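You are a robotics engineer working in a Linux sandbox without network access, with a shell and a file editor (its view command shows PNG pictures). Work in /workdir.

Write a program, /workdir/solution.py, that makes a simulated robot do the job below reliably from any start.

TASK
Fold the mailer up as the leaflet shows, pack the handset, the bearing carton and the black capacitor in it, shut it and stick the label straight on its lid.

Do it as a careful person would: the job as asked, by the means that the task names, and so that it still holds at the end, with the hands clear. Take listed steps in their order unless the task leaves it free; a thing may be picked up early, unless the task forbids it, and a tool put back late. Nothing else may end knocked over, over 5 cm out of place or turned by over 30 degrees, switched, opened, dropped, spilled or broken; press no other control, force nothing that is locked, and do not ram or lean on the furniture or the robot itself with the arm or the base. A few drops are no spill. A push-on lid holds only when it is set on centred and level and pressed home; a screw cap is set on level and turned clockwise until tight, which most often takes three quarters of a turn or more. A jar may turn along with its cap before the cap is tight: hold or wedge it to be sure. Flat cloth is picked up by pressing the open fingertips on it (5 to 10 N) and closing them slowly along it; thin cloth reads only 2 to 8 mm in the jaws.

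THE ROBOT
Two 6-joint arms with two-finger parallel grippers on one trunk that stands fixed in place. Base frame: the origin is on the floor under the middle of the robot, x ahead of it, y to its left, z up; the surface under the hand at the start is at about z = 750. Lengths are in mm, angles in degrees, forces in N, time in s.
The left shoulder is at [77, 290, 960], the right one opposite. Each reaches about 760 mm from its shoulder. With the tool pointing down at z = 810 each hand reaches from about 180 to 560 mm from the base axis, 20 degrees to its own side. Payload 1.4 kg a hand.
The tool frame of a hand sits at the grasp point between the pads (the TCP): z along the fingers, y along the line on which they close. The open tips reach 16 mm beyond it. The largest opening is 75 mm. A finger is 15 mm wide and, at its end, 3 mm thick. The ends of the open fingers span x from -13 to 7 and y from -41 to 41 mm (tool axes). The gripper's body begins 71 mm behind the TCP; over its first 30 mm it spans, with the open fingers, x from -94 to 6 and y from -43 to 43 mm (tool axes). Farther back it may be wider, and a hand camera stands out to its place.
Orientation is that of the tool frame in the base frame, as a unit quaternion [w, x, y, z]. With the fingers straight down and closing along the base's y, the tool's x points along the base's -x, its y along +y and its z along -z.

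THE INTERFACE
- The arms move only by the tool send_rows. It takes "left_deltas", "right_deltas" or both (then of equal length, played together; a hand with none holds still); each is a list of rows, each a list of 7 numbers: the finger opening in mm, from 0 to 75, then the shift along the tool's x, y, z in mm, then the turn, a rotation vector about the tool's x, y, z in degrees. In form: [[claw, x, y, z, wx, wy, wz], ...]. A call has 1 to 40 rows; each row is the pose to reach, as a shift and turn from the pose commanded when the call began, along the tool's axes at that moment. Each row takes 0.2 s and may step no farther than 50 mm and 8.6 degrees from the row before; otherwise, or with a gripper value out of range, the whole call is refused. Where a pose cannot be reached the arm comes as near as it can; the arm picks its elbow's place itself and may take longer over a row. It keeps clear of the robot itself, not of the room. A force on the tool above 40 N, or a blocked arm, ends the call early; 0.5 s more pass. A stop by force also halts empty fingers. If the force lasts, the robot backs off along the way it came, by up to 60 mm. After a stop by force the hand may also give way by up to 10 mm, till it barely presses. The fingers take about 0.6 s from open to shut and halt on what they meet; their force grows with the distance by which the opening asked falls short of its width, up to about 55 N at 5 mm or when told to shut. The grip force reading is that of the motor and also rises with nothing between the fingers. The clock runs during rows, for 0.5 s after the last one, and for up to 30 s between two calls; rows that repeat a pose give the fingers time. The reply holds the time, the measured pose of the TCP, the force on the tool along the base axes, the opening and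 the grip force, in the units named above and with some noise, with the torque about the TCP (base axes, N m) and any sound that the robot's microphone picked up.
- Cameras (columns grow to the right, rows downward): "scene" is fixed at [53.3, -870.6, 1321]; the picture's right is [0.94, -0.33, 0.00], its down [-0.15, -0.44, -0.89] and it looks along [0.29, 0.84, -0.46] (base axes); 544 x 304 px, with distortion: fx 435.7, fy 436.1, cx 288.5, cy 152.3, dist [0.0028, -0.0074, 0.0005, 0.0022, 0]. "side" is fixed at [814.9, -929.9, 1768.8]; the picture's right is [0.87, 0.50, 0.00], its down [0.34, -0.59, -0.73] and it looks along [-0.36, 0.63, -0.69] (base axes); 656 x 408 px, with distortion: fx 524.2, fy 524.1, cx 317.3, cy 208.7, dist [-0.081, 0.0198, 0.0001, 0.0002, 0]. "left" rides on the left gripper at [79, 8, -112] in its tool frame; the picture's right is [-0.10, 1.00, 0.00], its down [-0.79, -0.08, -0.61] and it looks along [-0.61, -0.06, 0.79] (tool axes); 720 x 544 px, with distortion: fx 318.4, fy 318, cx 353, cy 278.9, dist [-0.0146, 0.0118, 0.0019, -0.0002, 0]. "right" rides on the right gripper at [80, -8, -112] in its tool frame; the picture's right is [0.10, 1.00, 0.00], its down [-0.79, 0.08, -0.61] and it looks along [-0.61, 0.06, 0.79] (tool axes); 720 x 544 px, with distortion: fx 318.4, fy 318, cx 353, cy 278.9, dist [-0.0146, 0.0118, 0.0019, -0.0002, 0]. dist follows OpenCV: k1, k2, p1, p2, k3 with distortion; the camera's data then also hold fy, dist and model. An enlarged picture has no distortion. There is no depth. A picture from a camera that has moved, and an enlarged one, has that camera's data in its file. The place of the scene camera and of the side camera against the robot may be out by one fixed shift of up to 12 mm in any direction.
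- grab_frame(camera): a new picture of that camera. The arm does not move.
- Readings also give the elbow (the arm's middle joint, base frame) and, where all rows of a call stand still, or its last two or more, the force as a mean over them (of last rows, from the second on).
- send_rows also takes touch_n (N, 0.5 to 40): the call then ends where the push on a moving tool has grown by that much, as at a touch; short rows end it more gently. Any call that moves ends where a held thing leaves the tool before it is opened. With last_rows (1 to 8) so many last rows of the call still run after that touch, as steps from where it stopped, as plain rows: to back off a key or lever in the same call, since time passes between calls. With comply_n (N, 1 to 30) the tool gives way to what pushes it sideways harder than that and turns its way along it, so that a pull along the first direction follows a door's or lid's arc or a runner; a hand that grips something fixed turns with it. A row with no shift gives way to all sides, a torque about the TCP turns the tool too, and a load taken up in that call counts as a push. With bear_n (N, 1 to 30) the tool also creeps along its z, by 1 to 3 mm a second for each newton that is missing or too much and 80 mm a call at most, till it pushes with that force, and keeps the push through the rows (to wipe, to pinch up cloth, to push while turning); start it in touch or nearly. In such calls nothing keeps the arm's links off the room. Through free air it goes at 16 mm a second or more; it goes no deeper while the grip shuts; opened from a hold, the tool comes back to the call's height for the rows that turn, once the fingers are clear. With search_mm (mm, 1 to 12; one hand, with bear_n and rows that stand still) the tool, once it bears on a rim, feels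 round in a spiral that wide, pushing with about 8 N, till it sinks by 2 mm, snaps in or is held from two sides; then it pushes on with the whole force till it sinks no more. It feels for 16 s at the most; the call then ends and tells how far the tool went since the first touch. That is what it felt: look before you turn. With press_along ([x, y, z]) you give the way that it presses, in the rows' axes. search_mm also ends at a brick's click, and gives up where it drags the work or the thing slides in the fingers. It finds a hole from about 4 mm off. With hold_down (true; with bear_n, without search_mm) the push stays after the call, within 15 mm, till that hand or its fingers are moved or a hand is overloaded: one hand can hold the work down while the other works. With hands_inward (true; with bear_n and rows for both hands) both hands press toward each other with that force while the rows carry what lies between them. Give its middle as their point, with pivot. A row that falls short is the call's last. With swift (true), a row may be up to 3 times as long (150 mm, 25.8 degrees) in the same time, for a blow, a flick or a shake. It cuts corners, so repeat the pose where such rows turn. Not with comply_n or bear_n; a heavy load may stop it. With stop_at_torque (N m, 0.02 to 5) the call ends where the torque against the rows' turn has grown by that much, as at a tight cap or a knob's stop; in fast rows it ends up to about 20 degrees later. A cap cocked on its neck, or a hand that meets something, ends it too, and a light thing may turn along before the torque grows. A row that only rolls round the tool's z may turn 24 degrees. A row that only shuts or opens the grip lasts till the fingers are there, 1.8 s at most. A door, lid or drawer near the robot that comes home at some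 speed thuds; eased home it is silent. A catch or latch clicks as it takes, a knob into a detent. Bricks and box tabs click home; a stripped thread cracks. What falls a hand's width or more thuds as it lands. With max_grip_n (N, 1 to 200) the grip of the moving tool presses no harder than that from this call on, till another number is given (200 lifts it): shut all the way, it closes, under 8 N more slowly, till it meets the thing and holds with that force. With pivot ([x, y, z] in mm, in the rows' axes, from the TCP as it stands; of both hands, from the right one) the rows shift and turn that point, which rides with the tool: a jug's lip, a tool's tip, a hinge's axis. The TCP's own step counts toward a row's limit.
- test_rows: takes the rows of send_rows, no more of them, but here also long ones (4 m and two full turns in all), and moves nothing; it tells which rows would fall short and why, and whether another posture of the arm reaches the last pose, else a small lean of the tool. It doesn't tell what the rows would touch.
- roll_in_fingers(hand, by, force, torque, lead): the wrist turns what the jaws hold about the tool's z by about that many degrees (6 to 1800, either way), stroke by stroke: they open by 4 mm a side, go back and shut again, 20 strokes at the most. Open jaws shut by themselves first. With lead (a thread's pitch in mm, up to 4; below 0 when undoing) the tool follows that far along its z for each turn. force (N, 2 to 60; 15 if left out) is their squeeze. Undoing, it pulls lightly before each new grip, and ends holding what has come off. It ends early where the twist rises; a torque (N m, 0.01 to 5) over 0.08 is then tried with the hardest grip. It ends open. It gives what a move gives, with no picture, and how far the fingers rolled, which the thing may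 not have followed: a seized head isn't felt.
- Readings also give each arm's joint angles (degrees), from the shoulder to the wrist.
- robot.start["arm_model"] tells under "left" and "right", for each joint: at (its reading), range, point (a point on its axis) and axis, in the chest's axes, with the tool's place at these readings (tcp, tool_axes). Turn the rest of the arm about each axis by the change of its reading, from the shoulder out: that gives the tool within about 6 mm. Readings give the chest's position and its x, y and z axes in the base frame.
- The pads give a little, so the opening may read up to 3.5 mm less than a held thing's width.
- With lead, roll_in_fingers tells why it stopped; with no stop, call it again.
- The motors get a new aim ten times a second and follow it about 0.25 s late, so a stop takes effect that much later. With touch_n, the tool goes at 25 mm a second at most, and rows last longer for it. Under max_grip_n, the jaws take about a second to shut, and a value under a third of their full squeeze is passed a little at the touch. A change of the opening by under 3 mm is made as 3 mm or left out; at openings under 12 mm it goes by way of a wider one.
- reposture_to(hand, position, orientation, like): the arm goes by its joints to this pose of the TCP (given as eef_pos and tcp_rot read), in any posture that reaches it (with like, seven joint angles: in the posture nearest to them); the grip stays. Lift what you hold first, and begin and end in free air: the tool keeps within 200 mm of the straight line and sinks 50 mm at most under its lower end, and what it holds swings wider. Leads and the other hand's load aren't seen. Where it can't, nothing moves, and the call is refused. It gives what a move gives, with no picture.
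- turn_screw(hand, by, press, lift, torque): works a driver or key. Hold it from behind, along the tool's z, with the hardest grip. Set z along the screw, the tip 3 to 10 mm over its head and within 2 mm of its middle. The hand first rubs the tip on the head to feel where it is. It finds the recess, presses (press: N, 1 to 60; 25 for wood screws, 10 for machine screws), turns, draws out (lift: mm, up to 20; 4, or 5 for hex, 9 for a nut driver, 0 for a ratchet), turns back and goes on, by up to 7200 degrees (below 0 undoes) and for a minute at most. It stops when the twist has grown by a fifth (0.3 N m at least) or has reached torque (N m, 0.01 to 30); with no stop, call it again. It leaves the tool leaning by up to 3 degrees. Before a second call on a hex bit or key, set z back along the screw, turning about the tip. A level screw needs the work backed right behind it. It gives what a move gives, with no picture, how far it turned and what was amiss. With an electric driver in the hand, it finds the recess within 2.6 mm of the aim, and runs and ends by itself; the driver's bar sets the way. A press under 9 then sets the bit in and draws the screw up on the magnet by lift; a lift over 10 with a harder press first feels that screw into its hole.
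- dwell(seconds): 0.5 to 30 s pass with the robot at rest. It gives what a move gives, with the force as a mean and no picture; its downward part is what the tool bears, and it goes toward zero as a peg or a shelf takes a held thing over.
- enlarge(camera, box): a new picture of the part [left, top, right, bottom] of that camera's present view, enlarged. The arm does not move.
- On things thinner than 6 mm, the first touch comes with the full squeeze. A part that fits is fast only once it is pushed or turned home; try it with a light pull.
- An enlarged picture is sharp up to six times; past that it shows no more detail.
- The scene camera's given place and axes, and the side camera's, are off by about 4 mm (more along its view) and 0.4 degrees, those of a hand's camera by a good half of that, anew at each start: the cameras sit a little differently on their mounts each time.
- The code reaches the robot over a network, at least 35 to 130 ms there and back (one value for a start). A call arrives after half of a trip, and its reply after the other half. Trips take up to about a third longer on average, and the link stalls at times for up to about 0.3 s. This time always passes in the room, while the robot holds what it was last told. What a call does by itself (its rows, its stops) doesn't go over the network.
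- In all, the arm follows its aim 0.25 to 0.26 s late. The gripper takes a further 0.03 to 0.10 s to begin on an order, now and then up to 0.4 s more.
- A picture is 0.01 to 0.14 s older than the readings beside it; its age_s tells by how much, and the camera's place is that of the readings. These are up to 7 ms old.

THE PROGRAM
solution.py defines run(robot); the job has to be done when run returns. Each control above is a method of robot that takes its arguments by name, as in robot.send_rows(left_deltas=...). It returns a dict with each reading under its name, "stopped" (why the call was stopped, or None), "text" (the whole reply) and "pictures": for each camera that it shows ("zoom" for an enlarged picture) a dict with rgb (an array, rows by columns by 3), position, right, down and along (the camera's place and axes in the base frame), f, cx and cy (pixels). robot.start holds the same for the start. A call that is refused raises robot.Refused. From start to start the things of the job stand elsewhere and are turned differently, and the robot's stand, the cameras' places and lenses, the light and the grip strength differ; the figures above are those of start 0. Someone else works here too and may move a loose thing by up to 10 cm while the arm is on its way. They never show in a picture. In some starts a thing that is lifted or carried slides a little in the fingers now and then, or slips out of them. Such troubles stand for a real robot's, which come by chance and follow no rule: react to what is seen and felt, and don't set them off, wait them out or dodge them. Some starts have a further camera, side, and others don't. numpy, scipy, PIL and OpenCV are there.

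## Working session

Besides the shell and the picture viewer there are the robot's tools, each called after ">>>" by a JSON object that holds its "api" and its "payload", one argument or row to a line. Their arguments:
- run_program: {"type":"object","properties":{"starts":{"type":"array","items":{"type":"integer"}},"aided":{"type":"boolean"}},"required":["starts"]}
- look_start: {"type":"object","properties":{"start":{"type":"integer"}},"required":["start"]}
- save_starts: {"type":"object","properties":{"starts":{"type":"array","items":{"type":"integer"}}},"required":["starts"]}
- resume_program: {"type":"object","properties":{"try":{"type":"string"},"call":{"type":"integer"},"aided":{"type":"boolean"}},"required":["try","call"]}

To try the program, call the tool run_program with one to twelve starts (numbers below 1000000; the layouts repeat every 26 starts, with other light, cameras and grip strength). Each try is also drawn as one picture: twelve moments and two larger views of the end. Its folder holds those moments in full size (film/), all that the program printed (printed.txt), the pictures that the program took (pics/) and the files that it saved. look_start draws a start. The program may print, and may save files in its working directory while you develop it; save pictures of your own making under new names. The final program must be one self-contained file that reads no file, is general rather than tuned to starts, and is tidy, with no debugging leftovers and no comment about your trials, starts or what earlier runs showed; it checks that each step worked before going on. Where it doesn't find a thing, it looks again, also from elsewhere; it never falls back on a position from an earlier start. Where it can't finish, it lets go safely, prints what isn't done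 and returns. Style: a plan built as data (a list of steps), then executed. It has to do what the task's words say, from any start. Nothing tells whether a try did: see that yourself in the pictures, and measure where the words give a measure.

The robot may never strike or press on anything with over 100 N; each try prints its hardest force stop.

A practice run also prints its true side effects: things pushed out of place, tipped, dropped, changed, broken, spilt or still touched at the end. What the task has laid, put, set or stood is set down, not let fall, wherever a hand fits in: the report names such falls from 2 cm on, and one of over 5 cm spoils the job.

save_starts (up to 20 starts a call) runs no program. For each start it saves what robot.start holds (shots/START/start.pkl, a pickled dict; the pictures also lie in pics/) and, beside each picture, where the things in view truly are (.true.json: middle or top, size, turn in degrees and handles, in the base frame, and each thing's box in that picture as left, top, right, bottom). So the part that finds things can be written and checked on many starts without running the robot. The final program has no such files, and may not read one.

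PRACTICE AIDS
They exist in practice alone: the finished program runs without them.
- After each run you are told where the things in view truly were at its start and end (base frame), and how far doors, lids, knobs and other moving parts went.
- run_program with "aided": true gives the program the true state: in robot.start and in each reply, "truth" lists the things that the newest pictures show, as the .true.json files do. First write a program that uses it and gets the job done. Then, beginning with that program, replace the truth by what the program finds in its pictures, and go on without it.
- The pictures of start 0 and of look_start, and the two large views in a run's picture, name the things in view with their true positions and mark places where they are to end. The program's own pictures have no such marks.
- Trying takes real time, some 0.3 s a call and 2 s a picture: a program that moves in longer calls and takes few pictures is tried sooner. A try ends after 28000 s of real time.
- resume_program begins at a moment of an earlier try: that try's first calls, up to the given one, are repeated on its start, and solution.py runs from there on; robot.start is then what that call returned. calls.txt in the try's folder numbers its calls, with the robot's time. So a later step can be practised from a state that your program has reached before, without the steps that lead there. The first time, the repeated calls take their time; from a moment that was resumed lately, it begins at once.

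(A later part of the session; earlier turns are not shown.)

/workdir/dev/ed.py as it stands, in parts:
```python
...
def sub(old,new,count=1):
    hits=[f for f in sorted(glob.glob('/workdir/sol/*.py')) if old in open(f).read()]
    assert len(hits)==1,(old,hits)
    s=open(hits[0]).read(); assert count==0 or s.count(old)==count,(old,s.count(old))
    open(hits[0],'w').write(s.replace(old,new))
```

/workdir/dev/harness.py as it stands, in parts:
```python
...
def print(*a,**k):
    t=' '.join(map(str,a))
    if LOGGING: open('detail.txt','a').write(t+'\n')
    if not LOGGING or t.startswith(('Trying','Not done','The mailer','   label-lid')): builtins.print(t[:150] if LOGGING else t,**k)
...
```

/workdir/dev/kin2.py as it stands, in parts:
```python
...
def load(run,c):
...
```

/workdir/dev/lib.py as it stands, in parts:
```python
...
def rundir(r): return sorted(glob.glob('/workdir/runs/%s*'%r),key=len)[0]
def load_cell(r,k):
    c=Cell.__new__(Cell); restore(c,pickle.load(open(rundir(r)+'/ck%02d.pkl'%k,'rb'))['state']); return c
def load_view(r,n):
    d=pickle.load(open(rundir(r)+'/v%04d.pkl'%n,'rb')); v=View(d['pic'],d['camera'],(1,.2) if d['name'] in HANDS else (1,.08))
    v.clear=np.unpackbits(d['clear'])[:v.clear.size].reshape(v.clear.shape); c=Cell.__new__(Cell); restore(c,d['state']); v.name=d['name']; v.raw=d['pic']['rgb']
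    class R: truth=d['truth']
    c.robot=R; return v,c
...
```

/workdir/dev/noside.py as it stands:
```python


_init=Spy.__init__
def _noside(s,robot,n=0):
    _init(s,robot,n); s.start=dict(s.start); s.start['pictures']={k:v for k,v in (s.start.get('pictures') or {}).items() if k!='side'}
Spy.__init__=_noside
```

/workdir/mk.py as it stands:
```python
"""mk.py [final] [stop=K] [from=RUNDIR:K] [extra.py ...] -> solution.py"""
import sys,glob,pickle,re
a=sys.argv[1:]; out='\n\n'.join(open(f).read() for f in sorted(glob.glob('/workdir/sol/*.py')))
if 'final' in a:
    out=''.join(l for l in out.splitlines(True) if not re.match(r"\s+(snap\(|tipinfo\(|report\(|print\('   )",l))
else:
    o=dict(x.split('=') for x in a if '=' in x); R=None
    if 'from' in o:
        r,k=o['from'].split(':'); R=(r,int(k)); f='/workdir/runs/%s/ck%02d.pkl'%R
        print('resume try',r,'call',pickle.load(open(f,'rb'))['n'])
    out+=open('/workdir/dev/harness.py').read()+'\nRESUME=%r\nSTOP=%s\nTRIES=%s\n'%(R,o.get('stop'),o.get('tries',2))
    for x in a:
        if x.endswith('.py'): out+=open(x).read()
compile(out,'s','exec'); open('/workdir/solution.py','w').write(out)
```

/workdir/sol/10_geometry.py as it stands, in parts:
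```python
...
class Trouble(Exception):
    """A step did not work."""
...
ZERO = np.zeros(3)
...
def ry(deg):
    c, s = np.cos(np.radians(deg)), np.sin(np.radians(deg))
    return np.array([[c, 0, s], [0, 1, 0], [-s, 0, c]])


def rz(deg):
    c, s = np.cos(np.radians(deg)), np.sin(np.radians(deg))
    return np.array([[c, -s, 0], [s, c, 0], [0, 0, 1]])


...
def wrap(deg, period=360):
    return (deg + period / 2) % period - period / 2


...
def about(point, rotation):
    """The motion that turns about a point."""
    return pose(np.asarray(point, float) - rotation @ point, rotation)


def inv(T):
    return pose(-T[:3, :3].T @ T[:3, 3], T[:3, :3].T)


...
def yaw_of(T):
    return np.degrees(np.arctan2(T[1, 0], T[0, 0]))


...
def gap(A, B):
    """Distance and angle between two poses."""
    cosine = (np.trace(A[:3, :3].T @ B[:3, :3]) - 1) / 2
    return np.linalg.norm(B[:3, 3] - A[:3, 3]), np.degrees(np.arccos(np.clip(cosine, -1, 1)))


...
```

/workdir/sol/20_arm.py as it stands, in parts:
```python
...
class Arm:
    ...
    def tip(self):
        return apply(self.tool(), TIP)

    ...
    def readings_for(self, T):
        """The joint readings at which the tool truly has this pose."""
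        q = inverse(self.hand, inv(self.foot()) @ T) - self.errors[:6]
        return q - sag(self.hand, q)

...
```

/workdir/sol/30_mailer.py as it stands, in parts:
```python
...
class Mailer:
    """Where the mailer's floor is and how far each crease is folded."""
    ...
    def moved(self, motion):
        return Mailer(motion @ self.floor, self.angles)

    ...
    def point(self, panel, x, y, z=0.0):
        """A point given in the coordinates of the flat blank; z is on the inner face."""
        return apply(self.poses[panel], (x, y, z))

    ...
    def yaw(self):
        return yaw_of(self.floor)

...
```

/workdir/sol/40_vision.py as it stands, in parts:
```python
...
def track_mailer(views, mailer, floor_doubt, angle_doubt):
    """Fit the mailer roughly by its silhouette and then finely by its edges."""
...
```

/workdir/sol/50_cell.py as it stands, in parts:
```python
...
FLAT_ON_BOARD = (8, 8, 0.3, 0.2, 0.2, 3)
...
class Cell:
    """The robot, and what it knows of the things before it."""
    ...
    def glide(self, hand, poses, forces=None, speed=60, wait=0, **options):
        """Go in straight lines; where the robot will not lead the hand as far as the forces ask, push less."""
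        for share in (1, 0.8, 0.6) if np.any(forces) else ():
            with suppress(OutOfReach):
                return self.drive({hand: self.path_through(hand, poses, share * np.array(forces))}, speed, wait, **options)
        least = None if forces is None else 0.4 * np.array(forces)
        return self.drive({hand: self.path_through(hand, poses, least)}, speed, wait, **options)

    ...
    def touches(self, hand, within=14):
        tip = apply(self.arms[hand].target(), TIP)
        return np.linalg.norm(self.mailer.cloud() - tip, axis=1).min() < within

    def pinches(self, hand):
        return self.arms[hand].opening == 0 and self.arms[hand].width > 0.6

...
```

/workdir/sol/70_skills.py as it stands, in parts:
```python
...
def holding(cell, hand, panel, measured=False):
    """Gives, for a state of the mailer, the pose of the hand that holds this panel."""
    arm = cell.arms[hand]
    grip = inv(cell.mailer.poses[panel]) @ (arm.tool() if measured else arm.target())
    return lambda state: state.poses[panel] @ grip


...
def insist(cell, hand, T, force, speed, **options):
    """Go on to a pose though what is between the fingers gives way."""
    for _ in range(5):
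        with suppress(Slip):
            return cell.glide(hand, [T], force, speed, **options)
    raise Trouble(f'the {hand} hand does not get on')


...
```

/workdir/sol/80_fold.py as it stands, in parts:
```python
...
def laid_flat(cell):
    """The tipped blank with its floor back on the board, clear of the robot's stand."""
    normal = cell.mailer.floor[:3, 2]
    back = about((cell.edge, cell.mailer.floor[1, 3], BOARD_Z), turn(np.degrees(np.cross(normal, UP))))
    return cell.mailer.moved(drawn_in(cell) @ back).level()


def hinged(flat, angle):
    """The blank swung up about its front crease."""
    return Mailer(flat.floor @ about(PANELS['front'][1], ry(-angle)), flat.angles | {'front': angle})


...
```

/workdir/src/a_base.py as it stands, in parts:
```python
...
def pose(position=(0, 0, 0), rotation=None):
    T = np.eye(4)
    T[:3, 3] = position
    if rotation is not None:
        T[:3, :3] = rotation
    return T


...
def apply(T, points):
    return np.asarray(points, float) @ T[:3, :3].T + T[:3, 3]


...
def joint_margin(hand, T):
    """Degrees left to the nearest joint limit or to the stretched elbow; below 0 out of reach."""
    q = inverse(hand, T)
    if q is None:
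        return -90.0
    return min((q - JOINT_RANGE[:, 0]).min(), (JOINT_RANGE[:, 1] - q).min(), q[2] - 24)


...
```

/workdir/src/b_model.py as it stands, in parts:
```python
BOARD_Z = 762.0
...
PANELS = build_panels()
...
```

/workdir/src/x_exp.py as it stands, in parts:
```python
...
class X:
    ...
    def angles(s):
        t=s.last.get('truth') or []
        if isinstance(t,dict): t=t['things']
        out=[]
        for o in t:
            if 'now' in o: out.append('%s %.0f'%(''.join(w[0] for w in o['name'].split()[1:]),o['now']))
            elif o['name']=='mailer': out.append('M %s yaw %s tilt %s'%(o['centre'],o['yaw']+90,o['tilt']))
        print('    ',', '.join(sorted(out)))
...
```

View /workdir/dev/m.png

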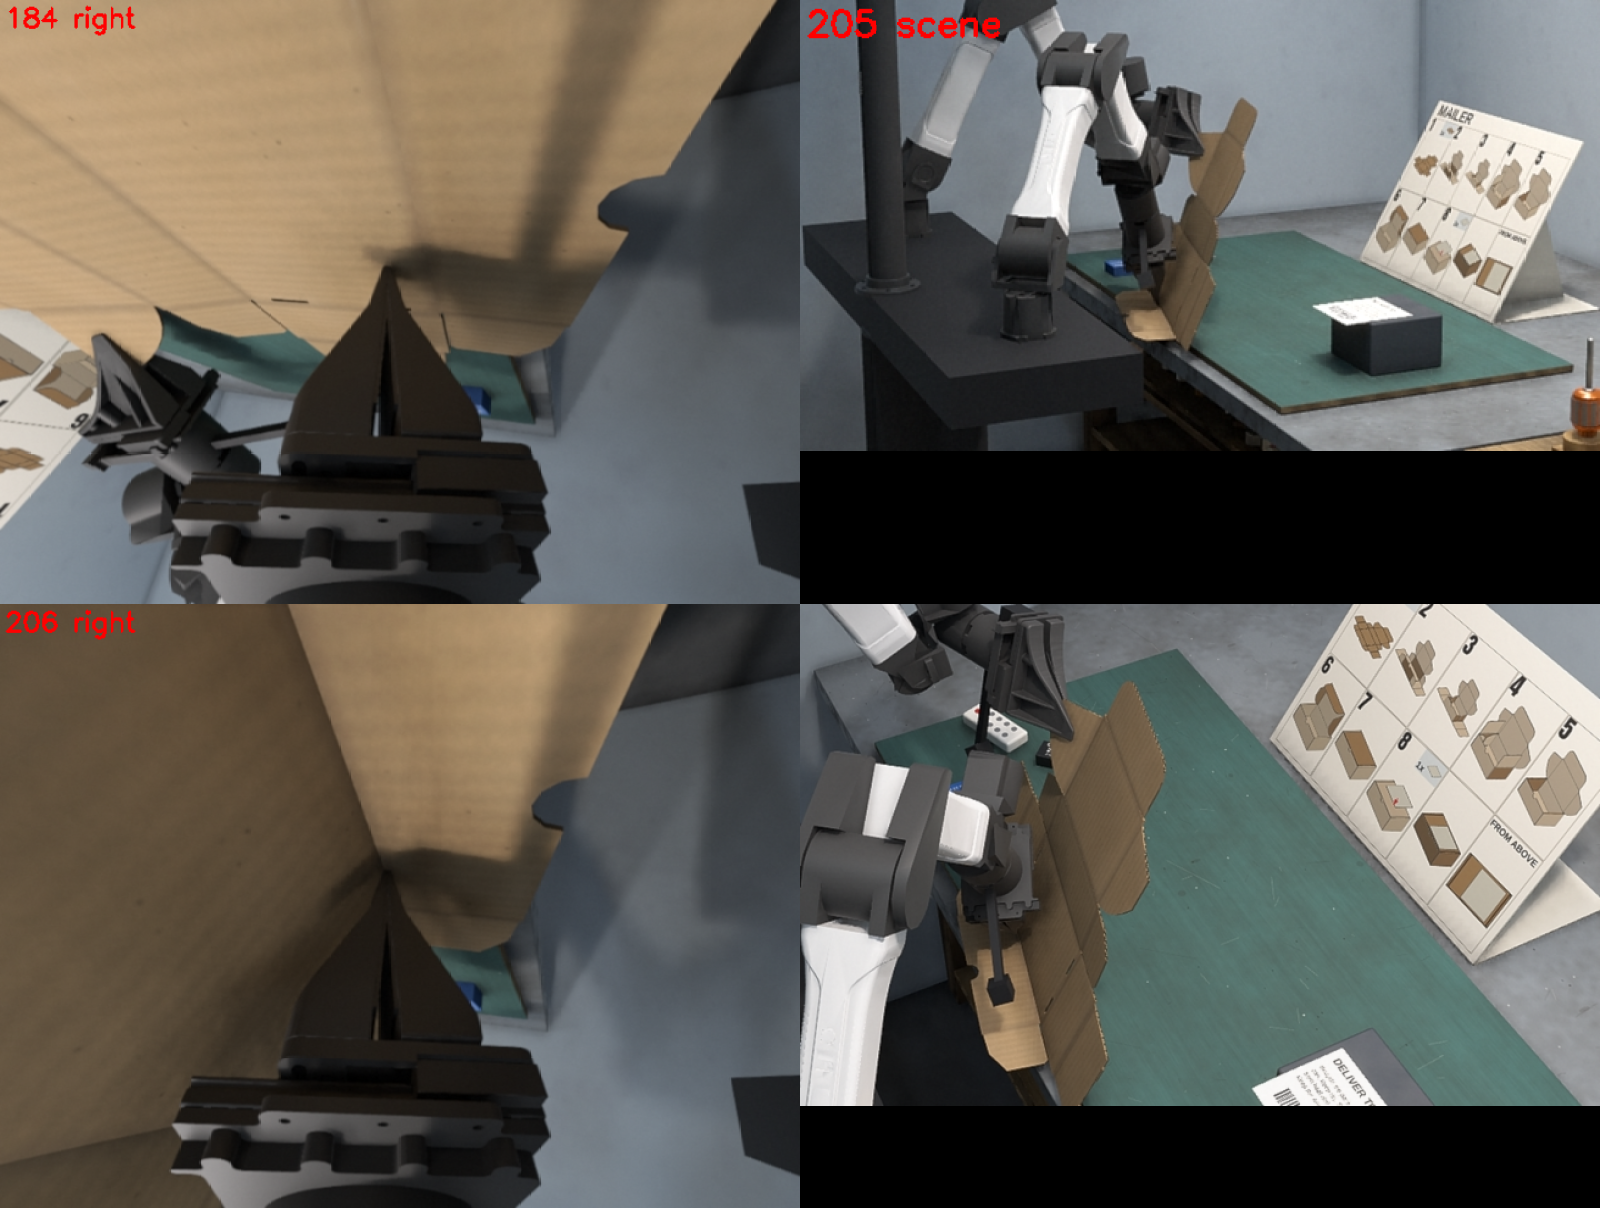

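```bash
cd /workdir; cat > dev/e45.py <<'EOF'
exec(open('/workdir/dev/lib.py').read())
import re,os
rows=[]
for d in sorted(glob.glob('runs/*'))[::-1]:
    if not os.path.exists(d+'/detail.txt') or not os.path.exists(d+'/log.pkl') or int(d[5:8])<62: continue
    t=open(d+'/detail.txt').read()
    a=re.search(r'== (\d+) bend_front_wall +\(call (\d+)\)',t)
    if not a or not os.path.exists(d+'/ck%02d.pkl'%int(a[1])): continue
    r=d[5:]
    c=load_cell(r,int(a[1]))
    flat=laid_flat(c); follow=holding(c,'left','left wing')
    L=[(n,x) for n,x in pickle.load(open(rundir(r)+'/log.pkl','rb')) if n>int(a[2])]
    k=[i for i,(n,x) in enumerate(L) if np.linalg.norm(x['right_ft_force'])>12]
    if not k: continue
    tr=[t for t in L[k[0]][1].get('truth') or [] if t['name']=='mailer']
    if not tr or not hasattr(c,'to_world'): continue
    p=apply(c.to_world,tr[0]['centre'])
    A=c.arms['left']
    rows.append((c.edge,r,[round(joint_margin(A.readings_for(follow(hinged(flat,b))))) for b in (16,19,22,25,28)],apply(inv(flat.floor),p),round(wrap(tr[0]['yaw']+90+yaw_of(c.to_world)-flat.yaw())),tr[0]['tilt'], round(flat.point('front',-70,45)[0]-c.edge)))
for r in sorted(rows,key=lambda r:r[0]): print('%.0f'%r[0],*r[1:])
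EOF
python3 dev/e45.py
```

```text
184 106_start371 [30, 31, 31, 31, 31] [-6.8 -3.  14.2] -1 14 115
190 077_start3 [29, 29, 29, 29, 30] [-76.7  -9.5   4.2] 4 2 95
196 102_start323 [14, 21, 20, 20, 19] [ 0.8 -3.9 17.2] 0 17 92
196 077_start11 [12, 21, 20, 20, 19] [-54.8 -15.2  16.2] -1 16 91
212 077_start0 [29, 29, 29, 30, 30] [-47.4 -10.   13.2] -2 13 75
238 106_start379 [27, 27, 27, 27, 27] [-9.8 -4.4 14.2] -2 14 49
239 102_start306 [37, 37, 38, 39, 39] [-7.6 -2.4 14.2] -2 15 45
239 077_start12 [31, 37, 38, 39, 39] [-18.3  -5.2  11.2] -1 11 48
241 077_start1 [26, 26, 26, 26, 26] [-17.4  -5.6  14.2] -1 14 46
242 106_start376 [35, 40, 42, 43, 44] [-6.  -4.5 12.2] 0 13 30
244 106_start309 [24, 24, 24, 24, 25] [-3.8 -1.8 14.2] -1 15 23
244 102_start309 [24, 24, 24, 24, 24] [-4.2 -1.2 14.2] -1 15 25
250 077_start5 [31, 31, 32, 32, 32] [-9.5 -0.8 13.2] -1 13 35
251 102_start382 [22, 22, 21, 21, 21] [-3.3 -3.4 14.2] -1 14 28
256 077_start17 [26, 26, 25, 25, 25] [-5.9 -0.8 13.2] -1 14 46
293 102_start383 [30, 32, 32, 33, 33] [-6.9  1.2 14.2] -1 14 33
293 102_start368 [25, 24, 24, 24, 23] [-4.2 -2.6 12.2] 0 13 35
298 106_start389 [21, 20, 20, 20, 19] [-1.  -2.3 13.2] 0 14 36
298 102_start374 [30, 31, 32, 32, 33] [-3.8 -2.  14.2] 0 15 20
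302 102_start366 [18, 20, 20, 19, 19] [-3.6 -3.9 14.2] -1 15 35
302 077_start2 [21, 20, 20, 19, 19] [-2.4 -3.2 15.2] -1 16 35
311 102_start300 [25, 24, 24, 24, 24] [-10.    0.5  12.2] 0 12 36
313 106_start300 [14, 24, 24, 23, 23] [-1.4  1.4 14.2] -1 14 35
313 094_start300 [15, 24, 24, 23, 23] [-2.3 -0.6 13.2] -1 14 34
347 106_start373 [12, 23, 25, 25, 25] [-3.9 -1.2 15.2] 0 15 37
350 106_start386 [-9, 15, 24, 23, 23] [-31.2   1.    1.2] 0 1 36
350 102_start386 [17, 25, 25, 24, 24] [-3.5 -0.7 14.2] -1 15 36
```

```bash
cd /workdir; cat sol/60_survey.py; sed -n 95,260p sol/40_vision.py
```

```text
# ---------------------------------------------------------------------------- getting to know the place

STATIONS = 7


def park(cell, hand):
    """Take a hand out of the way, to its own side."""
    cell.travel(hand, at((330, min(400 * SIGN[hand], cell.end + 30), 950), aim(0, 10, 0)))


def find_mailer(cell):
    """Find the flat blank roughly, in the first pictures or else from above the board."""
    views = [View(picture) for picture in cell.robot.start['pictures'].values()]
    cell.mailer = Mailer(lying(450, 0, 0))
    for hand in (*HANDS, None):
        floor = find_blank(views, range(-180, 180, 4))
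        if floor is not None:
            cell.mailer, cell.end = Mailer(floor), floor[1, 3] + 370
            return
        if hand:
            cell.travel(hand, cell.vantage(hand, np.array([450, 150 * SIGN[hand], BOARD_Z]), 330))
            views = [cell.view(hand)]
    raise Trouble('the blank is not to be seen')


def calibration_poses(cell, hand):
    """Poses that show the blank from as many different postures as can be."""
    arm, points = cell.arms[hand], cell.obstacles(hand)
    random = np.random.default_rng(1)
    options = []
    for _ in range(3000):
        R = aim(random.uniform(-180, 180), random.uniform(0, 50), random.uniform(-180, 180))
        target = cell.mailer.point('floor', *random.uniform((-20, -70), (130, 70)))
        q = arm.readings_for(at(target - random.uniform(270, 340) * R @ SIGHT, R, arm.mount[:3, 3]))
        if (R @ SIGHT)[2] < -0.72 and joint_margin(q) > 8 and cell.room(hand, q, points) > 25:
            options.append(q)
            if len(options) == 90:
                break
    chosen = [arm.goal]
    while options and len(chosen) <= STATIONS:
        novelty = [min(np.linalg.norm((q - p) * (1, 1, 1, 1, 1, 0.5)) for p in chosen) for q in options]
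        chosen.append(options.pop(np.argmax(novelty)))
    return [arm.tool(q) for q in sorted(chosen[1:], key=lambda q: q[5])]


def calibrate_arms(cell):
    """Learn each arm's errors from how its camera sees the flat blank."""
    sightings, shifts = [], {}
    for hand in ('right', 'left'):
        park(cell, hand)
    for hand, arm in cell.arms.items():
        views = []
        for T in calibration_poses(cell, hand):
            cell.travel(hand, T, 75)
            view = cell.view(hand)
            view.doubt = (25, 5)
            views.append(view)
            floor = find_blank([view], cell.mailer.yaw() + np.arange(-12, 13, 3))
            if floor is not None:
                seen, share = fit_mailer([view], Mailer(floor), np.full(6, 1e-3), {}, (30, 20, 12, 8, 5, 3, 3))
                if share > 0.6:
                    sightings.append((hand, arm.joints, inv(seen.floor) @ view.camera))
        if sum(sighting[0] == hand for sighting in sightings) < 4:
            raise Trouble(f'the {hand} camera sees too little of the blank')
        shifts[hand] = fingertip_shift(views, arm)
        park(cell, hand)
    floor, misfit = calibrate(cell.arms, sightings, shifts, cell.mailer.floor)
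    if misfit > 1.5:
        raise Trouble('the pictures of the blank do not agree')
    cell.mailer = Mailer(floor)
    for camera in cell.fixed:
        view = cell.view(camera)
        given, view.doubt = view.camera, (14, 0.6)
        if fit_mailer([view], cell.mailer, np.full(6, 1e-3), {}, (45, 30, 20, 12, 8, 5, 3, 3))[1] > 0.4:
            cell.corrections[camera] = view.camera @ inv(given)


def views_from_above(cell, hand, spots):
    """One more picture each time, from above the next spot."""
    views = []
    for x, y in spots:
        with suppress(Trouble):
            cell.travel(hand, cell.vantage(hand, np.array([x, y, BOARD_Z]), 310, heading=0, lean=15))
            views.append(cell.view(hand))
            yield views


def on_board(cell):
    return lambda x, y: (cell.edge - 10 < x) & (x < cell.edge + BOARD_DEPTH) & (y < cell.end + 10)


def covers(T, size, x, y, margin):
    """Whether points lie within a margin around a block."""
    along, across = (T[0, k] * (x - T[0, 3]) + T[1, k] * (y - T[1, 3]) for k in (0, 1))
    return (abs(along) < size[0] / 2 + margin) & (abs(across) < size[1] / 2 + margin)


def note_item(cell, name, T, match):
    if match > GOOD_MATCH:
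        cell.items[name] = T
    return match > GOOD_MATCH


def track_item(cell, name, views):
    """Look for an item about where it should be."""
    size, colour = ITEMS[name]
    return note_item(cell, name, *refind_block(views, size, cell.items[name], ('thing', colour)))


def spot_item(cell, name, views, area=None, z=BOARD_Z):
    """Look for an item in an area, or else anywhere on the board, but not where the others are."""
    size, colour = ITEMS[name]
    board = corners((cell.edge + 4, cell.edge + BOARD_DEPTH - 6), (cell.end - 650, cell.end - 4), (BOARD_Z,))[[0, 1, 3, 2]]
    taken = lambda x, y: np.any([covers(T, ITEMS[other][0], x, y, 4) for other, T in cell.items.items() if other != name], axis=0)
    allowed = lambda x, y: (area or on_board(cell))(x, y) & ~taken(x, y)
    return note_item(cell, name, *find_block([view.within(board) for view in views], colour, size, z, allowed))


def search_spots(cell):
    """Beside the blank till the board's near edge is known, then all over the board's left part."""
    for shift in ((-140, 300), (-220, 220), (-60, 380)):
        if cell.edge is None:
            yield cell.mailer.point('back', 83, 0)[:2] + shift
    if cell.edge is not None:
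        yield from np.add((cell.edge, cell.end), [(55, -170), (170, -130), (40, -70), (40, -280), (200, -260)])


def find_items(cell):
    """Find the board's near edge, its left end and the three items."""
    for views in views_from_above(cell, 'left', search_spots(cell)):
        cell.edge = cell.edge or find_board_edge(views, cell.mailer.floor[1, 3] + 150)
        cell.end, cell.items = max(cell.end, find_board_end(views[-1])), {}
        if len(views) > 1 and cell.edge and all([spot_item(cell, name, views) or spot_item(cell, name, views[-1:]) for name in ITEMS]):
            return park(cell, 'left')
    raise Trouble('not all items are to be seen')


def spot_label(cell, views):
    label, match = find_block(views, 'white', (LABEL, LABEL, 0), LABEL_Z, on_board(cell))
    if match > GOOD_MATCH:
        cell.label = pose(label[:3, 3], rz(wrap(yaw_of(label), 90)))
    return match > GOOD_MATCH


def find_label(cell):
    near = cell.mailer.point('back', 83, 0) + (-60, -320, 0) if cell.label is None else cell.label[:3, 3]
    for views in views_from_above(cell, 'right', near[:2] + [(0, 0), (-70, 70), (-40, -100), (60, 120)]):
        if len(views) > 1 and spot_label(cell, views):
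            cell.unseen = NOTHING
            return
    raise Trouble('the label is not to be seen')


def survey(cell):
    find_items(cell)
    find_label(cell)
    park(cell, 'right')


def find_blank(views, yaws, step=5):
    """The rough place of the flat blank, from matching its shape to what looks like card."""
    evidence = sum(v.plan(v.card * 1.0 - v.board, BOARD_Z, step) for v in views).clip(-1, 1)
    score, *place = match_outlines(evidence, step, OUTLINES.values(), yaws, 20)
    return lying(*place) if score > 0.2 else None


def expected_edges(view, mailer):
    """The mailer's edges that a view should show: points, pixels, outward normals, panel, card behind."""
    eye = view.camera[:3, 3]
    points, beyond, panels = [], [], []
    for k, (name, T) in enumerate(mailer.poses.items()):
        local, outward = panel_edges(name)
        facing = unit(apply(inv(T), eye) - local.mean(0))[2]
        if abs(facing) > 0.1:
            local = local + UP * np.sign(facing) * CARD / 2
            points.append(apply(T, local))
            beyond.append(apply(T, local + 3.5 * outward))
            panels.append(np.full(len(local), k))
    points, beyond, panels = np.vstack(points), np.vstack(beyond), np.concatenate(panels)
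    keep = view.sees(points)
    points, beyond, panels = points[keep], beyond[keep], panels[keep]
    index = np.arange(len(points))
    faces = np.array([T[:3, 2] for T in mailer.poses.values()])
    shares = mailer.hits(eye, points)
    shares[panels, index] = np.inf
    behind = mailer.hits(eye, beyond)
    backed = np.isfinite(behind.min(0))
    alike = abs((faces[behind.argmin(0)] * faces[panels]).sum(1)) > 0.9
    keep = (shares.min(0) > 0.992) & ~(backed & alike)
    pixels = view.project(points)
    along = view.project(points + np.cross(beyond - points, faces[panels]) / 3.5) - pixels
    normals = along[:, ::-1] * (1, -1) / (np.linalg.norm(along, axis=1)[:, None] + 1e-9)
    normals *= np.sign(((view.project(beyond) - pixels) * normals).sum(1))[:, None]
    return [part[keep] for part in (points, pixels, normals, panels, backed)]


def edge_strengths(view, pixels, normals, backed, offsets):
    """How much each spot along each normal looks like the edge of a panel."""
    spots = pixels[:, None] + offsets[None, :, None] * normals[:, None]
    ahead = normals[:, None] * 0.75
    jump = [view.sample(view.rgb[..., c], spots + ahead) - view.sample(view.rgb[..., c], spots - ahead) for c in range(3)]
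    inner = view.sample(view.card, spots - 4 * ahead) > 0.5
    outer = view.sample(view.card, spots + 4 * ahead) > 0.5
    clear = view.sample(view.clear, spots + 4 * ahead) > 0.99
    return np.linalg.norm(jump, axis=0) * (inner & clear & (outer == backed[:, None]))


def fit_mailer(views, mailer, floor_doubt, angle_doubt, radii=(12, 8, 5, 3, 3)):
    """Fit the mailer and the cameras to the edges in the views.

    floor_doubt is (shift x, y, z, turn x, y, z); angle_doubt names the creases that may have moved.
    Returns the mailer and the share of its edges that were found.
    """
    names = list(angle_doubt)
    doubt = np.r_[floor_doubt, [angle_doubt[n] for n in names], np.repeat([v.doubt for v in views], 3, axis=1).ravel()]
    moves = np.array([[n in lineage(panel) for n in names] for panel in PANELS], float)
    total = np.zeros(len(doubt))
    for radius in radii:
        rows, misses, weights = [], [], []
        for k, view in enumerate(views):
            points, pixels, normals, panels, backed = expected_edges(view, mailer)
            offsets = np.arange(-radius, radius + 0.1, 0.5)
            strength = edge_strengths(view, pixels, normals, backed, offsets)
            peak = (np.minimum(strength, 40 + 0.2 * strength) * (1 - 0.4 * (offsets / radius) ** 2)).argmax(1)
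            peak = peak.clip(1, len(offsets) - 2)
            before, top, after = (strength[np.arange(len(peak)), peak + d] for d in (-1, 0, 1))
            misses.append(offsets[peak] + (0.25 * (before - after) / np.minimum(before - 2 * top + after, -1e-3)).clip(-0.5, 0.5))
            weights.append((top > 9) * np.where(backed, 0.5, 1.0))
            pull = np.array([((view.project(points + d) - pixels) * normals).sum(1) for d in np.eye(3)]).T
            twist = lambda centre: np.radians(np.cross(points - centre, pull))
            row = np.zeros((len(points), len(doubt)))
            row[:, :6] = np.c_[pull, twist(mailer.floor[:3, 3])]
            for i, name in enumerate(names):
                centre, axis = mailer.hinge(name)
                row[:, 6 + i] = twist(centre) @ axis * moves[panels, i]
            first = 6 + len(names) + 6 * k
            row[:, first:first + 6] = -np.c_[pull, twist(view.camera[:3, 3])]
            rows.append(row)
        rows, misses, weights = np.vstack(rows), np.concatenate(misses), np.concatenate(weights)
        step = np.zeros(len(doubt))
        for scale in np.geomspace(radius, radius / 5, 6):
            weighted = rows.T * weights / (1 + ((rows @ step - misses) / scale) ** 2) / max(1, radius / 4) ** 2
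            certainty = weighted @ rows + np.diag(doubt ** -2.0)
            step = np.linalg.solve(certainty, weighted @ misses - total / doubt ** 2)
        total += step
        mailer = mailer.moved(pose(step[:3]) @ about(mailer.floor[:3, 3], turn(step[3:6])))
        mailer = mailer.folded({n: mailer.angles[n] + d for n, d in zip(names, step[6:])})
        for view, d in zip(views, step[6 + len(names):].reshape(-1, 6)):
            view.camera = pose(d[:3]) @ about(view.camera[:3, 3], turn(d[3:])) @ view.camera
    found = (weights > 0) & (abs(rows @ step - misses) < 1.5)
    return mailer, found.sum() / max(len(found), 100)


def silhouette_score(view, mailer, step=4):
    """Pixels of card less pixels of other things that the mailer would cover."""
    cover = np.zeros(view.clear[::step, ::step].shape, np.uint8)
    pixels = view.project(np.vstack([apply(T, OUTLINES[name]) for name, T in mailer.poses.items()]))
    ends = np.cumsum([len(outline) for outline in OUTLINES.values()])
    for polygon in np.split((pixels * 8 / step).astype(np.int32), ends[:-1]):
        cv2.fillPoly(cover, [polygon], 1, shift=3)
    card, clear = view.card[::step, ::step], view.clear[::step, ::step]
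    return np.sum((2.0 * card - 1)[(cover & clear) > 0])


def track_mailer(views, mailer, floor_doubt, angle_doubt):
    """Fit the mailer roughly by its silhouette and then finely by its edges."""
    names = list(angle_doubt)
    doubt = np.r_[floor_doubt, [angle_doubt[n] for n in names]]
    loose = np.flatnonzero(doubt > 1)
    pixel_areas = [(np.linalg.norm(view.camera[:3, 3] - mailer.floor[:3, 3]) / view.focal[0]) ** 2 for view in views]

    def changed(values):
        step = np.zeros(len(doubt))
        step[loose] = values
        moved = mailer.moved(pose(step[:3]) @ about(mailer.floor[:3, 3], turn(step[3:6])))
        return moved.folded({n: mailer.angles[n] + d for n, d in zip(names, step[6:])})

    def score(values):
        guess = changed(values)
        return np.dot(pixel_areas, [silhouette_score(view, guess) for view in views]) - 5 * np.sum((values / doubt[loose]) ** 2)

    start = np.zeros(len(loose))
    for k in np.flatnonzero((loose >= 6) & (doubt[loose] >= 10)):
        start = max((start + share * doubt[loose[k]] * np.eye(len(loose))[k] for share in np.arange(-5, 2.1, 0.5)), key=score)
    rough = changed(climb(score, start, doubt[loose], 3)[0])
    return fit_mailer(views, rough, floor_doubt, angle_doubt)


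def fingertip_shift(views, arm):
    """How far the camera sits from its nominal mount, by where it shows the open fingertips."""
    view = views[0]
    brightest = np.max([v.rgb[..., 1] for v in views], axis=0)
    tips = np.array([(5, -arm.width / 2 - 1.9, 16), (5, arm.width / 2 + 1.9, 16)])
    expect = lambda shift: view.project(apply(view.camera @ inv(pose(shift) @ arm.mount), tips))
    seen = []
    for u, v in expect(np.zeros(3)).round().astype(int):
        window = brightest[v - 25:v + 25, u - 25:u + 25]
        ground = np.median(window[:8])
        dark = ((ground - window) / (ground - 40)).clip(0, 1)
        dark[dark < 0.25] = 0
        widths = dark.sum(1)
        row = np.argmax(widths > 2.5)
        if ground < 130 or row == 0:
            return None
        below = dark[row + 1:row + 4].sum(0)
        seen.append((u - 25 + below @ np.arange(50) / below.sum(),
                     v - 25 + row - (widths[row] - 2.5) / (widths[row] - widths[row - 1])))
    fit = least_squares(lambda shift: (expect(shift) - seen).ravel(), np.zeros(3))
    return fit.x if abs(fit.fun).max() < 1.2 and abs(fit.x).max() < 9 else None


ARM_DOUBT = np.array([1, 1, 1, 3, 3, 3, 10, 10, 10, 0.7, 0.7, 2.5, 2.5, 2.5, 0.25, 0.25, 0.25])


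def calibrate(arms, sightings, shifts, blank):
    """Fit the arms' errors and the blank's place to where the hand cameras saw themselves."""
    sightings = [(arms[hand], q, sag(hand, q), seen) for hand, q, seen in sightings]

    def misfit(x):
        floor = lying(*x[:3])
        out = [x[3:] / np.tile(ARM_DOUBT, 2)]
        for arm, errors in zip(arms.values(), x[3:].reshape(2, -1)):
            arm.errors = errors
```

```bash
cd /workdir; cat runs/*/printed.txt | grep "^Trying" | sed 's/\[.*//; s/row [0-9]*/row N/; s/at [0-9]* N/at N/' | cut -c1-130 | sort | uniq -c | sort -rn | head -50; cat dev/ed.py
```

```text
     18 Trying to fold the front wall up: the right hand has no room for its work
     11 Trying to fold the right ears in and roll the right wall over them: the right hand has no room for its work
     10 Trying to fold the left ears in and roll the left wall over them: the back wall has sunk
      8 Trying to lift the lid off the board: the mailer is not where it should be
      6 Trying to fold the left ears in and roll the left wall over them: the tabs do not click into the floor
      6 Trying to fold the left ears in and roll the left wall over them: the mailer is not where it should be
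      4 Trying to fold the front wall up: the left hand finds nothing to press on
      4 Trying to clear the space: there is no free place for the black capacitor
      3 Trying to roll the right wall over its ears: the right hand is held up by something
      3 Trying to pack the handset: stopped in row N (left hand): the held thing left the tool; the commanded pose is now the measured one
      3 Trying to pack the black capacitor: the black capacitor is not in the box
      3 Trying to fold the left ears in and roll the left wall over them: the left hand has no room for its work
      3 Trying to find the mailer, the items and the label: not all items are to be seen
      2 Trying to roll the right wall over its ears: the tabs do not click into the floor
      2 Trying to roll the right wall over its ears: the right fingers miss the wall
      2 Trying to roll the right wall over its ears: stopped in row N (right hand): the held thing left the tool; the commanded pose is no
      2 Trying to peel the label off its feeder: right hand would fall short: row N, 17, 18, 19, 20, 21 (row 16: the arm would meet the ro
      2 Trying to pack the handset: the handset does not stay where it is seen
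      2 Trying to pack the bearing carton: the bearing carton does not stay where it is seen
      2 Trying to lift the lid off the board: the right hand has no room for its work
      2 Trying to lift the lid off the board: the right hand finds nothing to press on
      2 Trying to lift the lid off the board: a move is out of reach: right hand would fall short: row N, 9 (row 8: the arm would meet the
      2 Trying to fold the right ears in and roll the right wall over them: the tabs do not click into the floor
      2 Trying to fold the left ears in and roll the left wall over them: the right hand has no room for its work
      2 Trying to fold the front wall up: the front does not stay folded
      2 Trying to fold the front wall up: stopped in row N (right hand): the force on the tool passed its limit at N (the readings are fro
      2 Trying to clear the space: stopped in row N (left hand): the held thing left the tool; the commanded pose is now the measured one
      1 Trying to pack the black capacitor: stopped in row N (left hand): the held thing left the tool; the commanded pose is now the meas
      1 Trying to pack the bearing carton: the left hand has no room for its work
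      1 Trying to pack the bearing carton: stopped in row N (left hand): the held thing left the tool; the commanded pose is now the measu
      1 Trying to lift the lid off the board: the right hand finds no way to 
      1 Trying to lift the lid off the board: stopped in row N (right hand): the force on the tool passed its limit at N (the readings are
      1 Trying to lift the lid off the board: a move is out of reach: right hand would fall short: row N, 9, 10, 11 (row 8: the arm would 
      1 Trying to lift the lid off the board: a move is out of reach: right hand would fall short: row N, 17 (row 16: the arm would meet t
      1 Trying to lift the lid off the board: a move is out of reach: right hand would fall short: row N, 16, 17 (row 15: the arm would me
      1 Trying to lift the lid off the board: a move is out of reach: right hand would fall short: row N (row 9: the arm would meet the ot
      1 Trying to lift the lid off the board: a move is out of reach: right hand would fall short: row N (row 13: the arm would meet the r
      1 Trying to fold the left ears in and roll the left wall over them: the left back ear does not stay folded
      1 Trying to fold the left ears in and roll the left wall over them: stopped in row N (left hand): the held thing left the tool; the 
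      1 Trying to fold the left ears in and roll the left wall over them: stopped in row N (left hand): the force on the tool passed its l
      1 Trying to fold the left ears in and roll the left wall over them: a move is out of reach: left hand would fall short: row N, 29, 3
      1 Trying to fold the left ears in and roll the left wall over them: a move is out of reach: left hand would fall short: row N, 18, 1
      1 Trying to fold the back wall up: the result is not as it should be
      1 Trying to fold the back wall up: the left hand has no room for its work
      1 Trying to clear the space: the handset is not to be seen
      1 Trying to clear the space: the handset is not in the fingers
      1 Trying to clear the space: the black capacitor is not to be seen
      1 Trying to clear the space: the black capacitor is not in the fingers
      1 Trying to clear the space: left hand would fall short: row N (row 15: the arm would meet the other arm; short by 5.0 mm and 2.0 de
import glob
def sub(old,new,count=1):
    hits=[f for f in sorted(glob.glob('/workdir/sol/*.py')) if old in open(f).read()]
    assert len(hits)==1,(old,hits)
    s=open(hits[0]).read(); assert count==0 or s.count(old)==count,(old,s.count(old))
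    open(hits[0],'w').write(s.replace(old,new))
```

```bash
cd /workdir; cat > dev/e46.py <<'EOF'
exec(open('/workdir/dev/lib.py').read())
r='106_start386'
for ns in ((141,142),(149,150)):
  for d in (50,100):
    out=[]
    for a in range(0,360,45):
        vs=[load_view(r,n) for n in ns]; c=vs[0][1]; vs=[v for v,_ in vs]
        true=track_mailer(vs,c.mailer,(15,15,.3,.2,.2,5),{})[0]
        m=true.moved(pose(rz(a)@(d,0,0))@about(true.floor[:3,3],rz(15*(-1)**(a//45))))
        got,share=track_mailer(vs,m,(30,30,.3,.2,.2,12),dict.fromkeys(['front','back','left wing'],22))
        got,share=track_mailer(vs,got,FLAT_ON_BOARD,dict.fromkeys(['front','back','left wing'],5))
        out.append('%.0f/%.0f/%.2f'%(*gap(got.floor,true.floor),share))
    print(ns,d,out)
EOF
python3 dev/e46.py
```

```text
(141, 142) 50 ['0/0/0.95', '0/0/0.95', '0/0/0.95', '0/0/0.95', '0/0/0.95', '0/0/0.95', '0/0/0.95', '0/0/0.95']
(141, 142) 100 ['0/0/0.95', '0/0/0.95', '0/0/0.95', '0/0/0.95', '0/0/0.95', '0/0/0.95', '52/31/0.17', '0/0/0.95']
(149, 150) 50 ['0/0/0.95', '0/0/0.95', '1/0/0.93', '0/0/0.95', '0/0/0.95', '0/0/0.95', '0/0/0.95', '0/0/0.95']
(149, 150) 100 ['0/0/0.95', '55/27/0.17', '0/0/0.95', '0/0/0.95', '0/0/0.95', '0/0/0.95', '0/0/0.95', '0/0/0.95']
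```

```bash
cd /workdir; cat > dev/e47.py <<'EOF'
import sys; sys.path.insert(0,'/workdir/dev')
from ed import sub
sub('''    cell.mailer = hinged(flat, 16)
    cell.glide('left', [follow(cell.mailer)])

    def plan(bend):
        states = [hinged(flat, angle) for angle in np.linspace(16, bend, 5)]
        poses = [follow(state) for state in states]
        if joint_margin(cell.arms['left'].readings_for(poses[-1])) < 2:
''','''    margin = lambda angle: joint_margin(cell.arms['left'].readings_for(follow(hinged(flat, angle))))
    low = next((angle for angle in range(16, 28) if margin(angle) > 10), 28)
    cell.mailer = hinged(flat, low)
    cell.glide('left', [follow(cell.mailer)])

    def plan(bend):
        states = [hinged(flat, angle) for angle in np.linspace(low, bend, 5)]
        poses = [follow(state) for state in states]
        if margin(bend) < 2:
''')
sub('''    cell.glide('left', poses[1:], [2.7 * state.floor[:3, 2] for state in states[1:]], wait=3)
    cell.glide('left', poses[:1:-1], ZERO, 90)
''','''    try:
        cell.glide('left', poses[1:], [2.7 * state.floor[:3, 2] for state in states[1:]], wait=3)
        cell.glide('left', poses[:1:-1], ZERO, 90)
    except Trouble:
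        insist(cell, 'left', poses[0], ZERO, 60)
        raise
''')
sub('''    if arm.tip()[2] < BOARD_Z + 100 or cell.touches(hand, 40):''','''    if arm.tip()[2] < BOARD_Z + 100 or cell.pinches(hand) or cell.touches(hand, 40):''')
EOF
python3 dev/e47.py
cat >> dev/harness.py <<'EOF'
_commands_for=Cell.commands_for
def spy_commands(cell,hand,path,speed):
    worst=min(path,key=lambda p:joint_margin(p[0]+p[1]))
    if joint_margin(worst[0]+worst[1])<-0.5 and isinstance(cell.robot,Spy):
        print('   CLIPPED',cell.robot.n,hand,'%.1f'%joint_margin(worst[0]+worst[1]),'q',worst[0],'lead',worst[1],[f.name for f in traceback.extract_stack()][-7:-3])
    return _commands_for(cell,hand,path,speed)
Cell.commands_for=spy_commands
EOF
cat > dev/x_fail.py <<'EOF'


_glide=Cell.glide
_once=[1]
def _g(cell,hand,poses,forces=None,speed=60,wait=0,**o):
    r=_glide(cell,hand,poses,forces,speed,wait,**o)
    if wait==3 and _once:
        _once.pop(); raise Trouble('TEST')
    return r
Cell.glide=_g
EOF
python3 mk.py from=106_start386:8 stop=14 tries=3 dev/noside.py dev/x_fail.py; sync
```

```text
resume try 106_start386 call 172
```

>>> {"api": "resume_program", "payload": {
  "try": "106_start386",
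  "call": 172,
  "aided": true
}}

```text
start 386: the program ran to its end; ended at 307 s after 166 calls; force stops 0; side effects: none; picture: runs/108_start386/film.png
truly, at the start (base frame, mm): mailer middle [487.0, 10.0, 763.0], turned -90.0 degrees; handset middle [495.0, 398.0, 770.0], turned 19.0 degrees; mailer inside top [491.0, 10.0, 764.0], turned -90.0 degrees; bearing carton middle [465.0, 266.0, 770.0], turned -137.0 degrees; black capacitor middle [544.0, 308.0, 771.0], turned -45.0 degrees; label middle [527.0, -310.0, 837.0], turned -90.0 degrees; label feeder middle [560.0, -310.0, 799.0], turned -90.0 degrees; mailer right inner wall middle [487.0, -173.0, 763.0], turned to -0.0 degrees (shut 90.0, open 0.0); mailer right front ear middle [402.0, -98.0, 763.0], turned to -0.0 degrees (shut 90.0, open 0.0); mailer right wall top middle [487.0, -140.0, 763.0], turned to -0.0 degrees (shut 90.0, open 0.0); mailer right outer wall middle [487.0, -107.0, 763.0], turned to 0.0 degrees (shut 90.0, open 0.0)
truly, at the end (base frame, mm): mailer middle [422.0, 10.0, 763.0], turned -99.0 degrees; handset middle [495.0, 398.0, 770.0], turned 19.0 degrees; mailer inside top [426.0, 10.0, 764.0], turned -99.0 degrees; bearing carton middle [404.0, 292.0, 770.0], turned -180.0 degrees; black capacitor middle [544.0, 308.0, 771.0], turned -45.0 degrees; label middle [527.0, -310.0, 837.0], turned -90.0 degrees; label feeder middle [560.0, -310.0, 799.0], turned -90.0 degrees; mailer right inner wall middle [395.0, -171.0, 764.0], turned to 0.7 degrees (shut 90.0, open 0.0); mailer left inner wall middle [450.0, 191.0, 763.0], turned to 0.0 degrees (shut 90.0, open 0.0); mailer left front ear middle [357.0, 129.0, 776.0], turned to 0.1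 degrees (shut 90.0, open 0.0); mailer left wall top middle [445.0, 159.0, 763.0], turned to -0.0 degrees (shut 90.0, open 0.0); mailer right wall top middle [400.0, -138.0, 763.0], turned to 0.8 degrees (shut 90.0, open 0.0); mailer left outer wall middle [440.0, 126.0, 763.0], turned to 0.1 degrees (shut 90.0, open 0.0); mailer right outer wall middle [405.0, -106.0, 763.0], turned to 0.3 degrees (shut 90.0, open 0.0); mailer right front ear middle [325.0, -85.0, 777.0], turned to 1.3 degrees (shut 90.0, open 0.0); mailer right back ear middle [491.0, -110.0, 763.0], turned to 0.0 degrees (shut 90.0, open 0.0)
truly, parts that move: mailer right inner wall turns from 90 (shut) to 0 (open) degrees: -0 at the start, -0 to 0.7 on the way, 0.7 at the end; mailer right front ear turns from 90 (shut) to 0 (open) degrees: -0 at the start, -0 to 2.6 on the way, 1.3 at the end; mailer right wall top turns from 90 (shut) to 0 (open) degrees: -0 at the start, -0 to 0.8 on the way, 0.8 at the end; mailer right outer wall turns from 90 (shut) to 0 (open) degrees: 0 at the start, 0 to 2 on the way, 0.3 at the end; mailer left lid wing turns from 90 (shut) to 0 (open) degrees: 25.1 at the start, 11.9 to 27 on the way, 12.1 at the end; mailer front wall turns from 90 (shut) to 0 (open) degrees: -1.3 at the start, -1.3 to 71.8 on the way, 27.2 at the end; mailer left back ear turns from 90 (shut) to 0 (open) degrees: 0 at the start, 0 to 0 on the way, 0 at the end; mailer lid turns from 90 (shut) to 0 (open) degrees: 2.4 at the start, -5.4 to 3.2 on the way, 0 at the end
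Trying to lift the lid off the board: TEST
Trying to lift the lid off the board: the left hand has no room for its work
Trying to lift the lid off the board: the left hand has no room for its work
Not done: lift the lid off the board; fold the back wall up; fold the front wall up; fold the left ears in; roll the left wall over its ears; let the
```

```bash
cd /workdir; cut -c1-220 runs/108_start386/detail.txt
```

```text
== 8 bend_front_wall  (call 172)
   MOVED 185 mailer [443.  13. 779.] -> [408.  20. 816.] yaw -102.0 tilt 72
   MOVED 187 mailer [408.  20. 816.] -> [442.  13. 782.] yaw -101.0 tilt 19
FAILED Trouble('TEST') ['bend_front_wall:1903', '_g:3031']
   [187 ] l tip(m) [188.1 102.4  15.2] miss [ 2.8  0.6 -1.2] F [-8.3  1.5  0.2] w 1.4
   [187 ] r tip(m) [-66.7  42.6   6.3] miss [-1.4  2.6  3.1] F [-3.2 -3.  20.4] w 0.0
   [190 t192 fail] M [443.1  10.2 780.1] yaw -11.3 (true [444.4  13.7 782. ] -11 tilt 20) front 18/20 LW 27/26
Trying to lift the lid off the board: TEST
   MOVED 200 mailer [444.  13. 778.] -> [446.  13. 763.] yaw -101.0 tilt 0
   [214 t210 recovered] M [444.8  14.2 762.9] yaw -11.7 (true [445.4  15.7 763. ] -12 tilt 0) front 29/29 LW 12/?
== 4 slide_to_edge  (call 214)
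== 5 clear_space  (call 214)
== 6 tip_blank  (call 214)
   [234 t227 real 19 cpu 2] M [442.2  13.1 763.8] yaw -11.4 (true [443.4  14.7 763. ] -11 tilt 0) front 29/19 LW 12/?
== 7 take_wing  (call 234)
FAILED Trouble('the left hand has no room for its work') ['take_wing:1879', 'first_way:1425', '<lambda>:1877', 'pinch_poses:1509', 'choose:1009']
   [234 ] l tip(m) [ 60.8 114.7 178.6] miss [ 0.8  0.5 -1.4] F [-2.3  1.4 -0.5] w 15.4
   [234 ] r tip(m) [-104.9  -74.3   20.3] miss [-0.4  2.9  2.3] F [ 0.1 -0.4  0.7] w 0.0
   [237 t227 fail] M [442.2  13.1 763.8] yaw -11.4 (true [443.4  14.7 763. ] -11 tilt 0) front 29/19 LW 12/?
Trying to lift the lid off the board: the left hand has no room for its work
   [255 t237 recovered] M [434.6  11.5 762.8] yaw -11.4 (true [435.4  11.7 763. ] -11 tilt 0) front 29/29 LW 12/?
== 4 slide_to_edge  (call 255)
   [289 t268 real 42 cpu 2] M [438.7  11.4 762.8] yaw -10.6 (true [438.4  11.7 763. ] -10 tilt 0) front 29/29 LW 12/?
== 5 clear_space  (call 289)
== 6 tip_blank  (call 289)
   [309 t287 real 23 cpu 3] M [433.1  10.6 762.1] yaw -9.2 (true [433.4  12.7 765. ] -9 tilt 2) front 29/17 LW 12/?
== 7 take_wing  (call 309)
FAILED Trouble('the left hand has no room for its work') ['take_wing:1879', 'first_way:1425', '<lambda>:1877', 'pinch_poses:1509', 'choose:1009']
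   [309 ] l tip(m) [ 81.9 123.7 172.8] miss [-0.8 -0.8  0.7] F [-3.   0.8  0.2] w 0.0
   [309 ] r tip(m) [-104.7  -72.6   21.9] miss [2.1 3.2 4.8] F [-0.2  0.4  0.8] w 0.0
   [312 t287 fail] M [433.1  10.6 762.1] yaw -9.2 (true [433.4  12.7 765. ] -9 tilt 2) front 29/17 LW 12/?
Trying to lift the lid off the board: the left hand has no room for its work
   [330 t298 recovered] M [423.5   9.7 762.7] yaw -8.7 (true [424.4  10.7 763. ] -9 tilt 0) front 27/27 LW 12/?
Not done: lift the lid off the board; fold the back wall up; fold the front wall up; fold the left ears in; roll the left wall over its ears; let the box go; fold the right ears in; roll the right wall over its ears; dra
   [338 t307 end] M [423.5   9.7 762.7] yaw -8.7 (true [424.4  10.7 763. ] -9 tilt 0) front 27/? LW 12/?
```

```bash
cd /workdir; cat > dev/e48.py <<'EOF'
import sys; sys.path.insert(0,'/workdir/dev')
from ed import sub
sub('''def hinged(flat, angle):
    """The blank swung up about its front crease."""
    return Mailer(flat.floor @ about(PANELS['front'][1], ry(-angle)), flat.angles | {'front': angle})


''','')
sub('''def tipped(cell, tilt):
    return cell.mailer.moved(about((cell.edge, 0, BOARD_Z), ry(-tilt)))
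''','''def hinged(flat, angle):
    """The blank swung up about its front crease."""
    return Mailer(flat.floor @ about(PANELS['front'][1], ry(-angle)), flat.angles | {'front': angle})


def tipped(cell, tilt):
    """The blank rocked on its front crease, as far as that is bent, and then on the board's edge."""
    bend = np.clip(cell.mailer.angles['front'] - FRONT_GIVE, 0, tilt)
    return hinged(cell.mailer, bend).moved(about((cell.edge, 0, BOARD_Z), ry(bend - tilt)))
''')
sub('''SEESAW_TILT = 17
''','''SEESAW_TILT = 17
FRONT_GIVE = 12     # by so much the front crease yields to the blank's weight
''')
EOF
python3 dev/e48.py; python3 mk.py from=108_start386:6 stop=14 tries=3 dev/noside.py; sync
```

```text
resume try 108_start386 call 214
```

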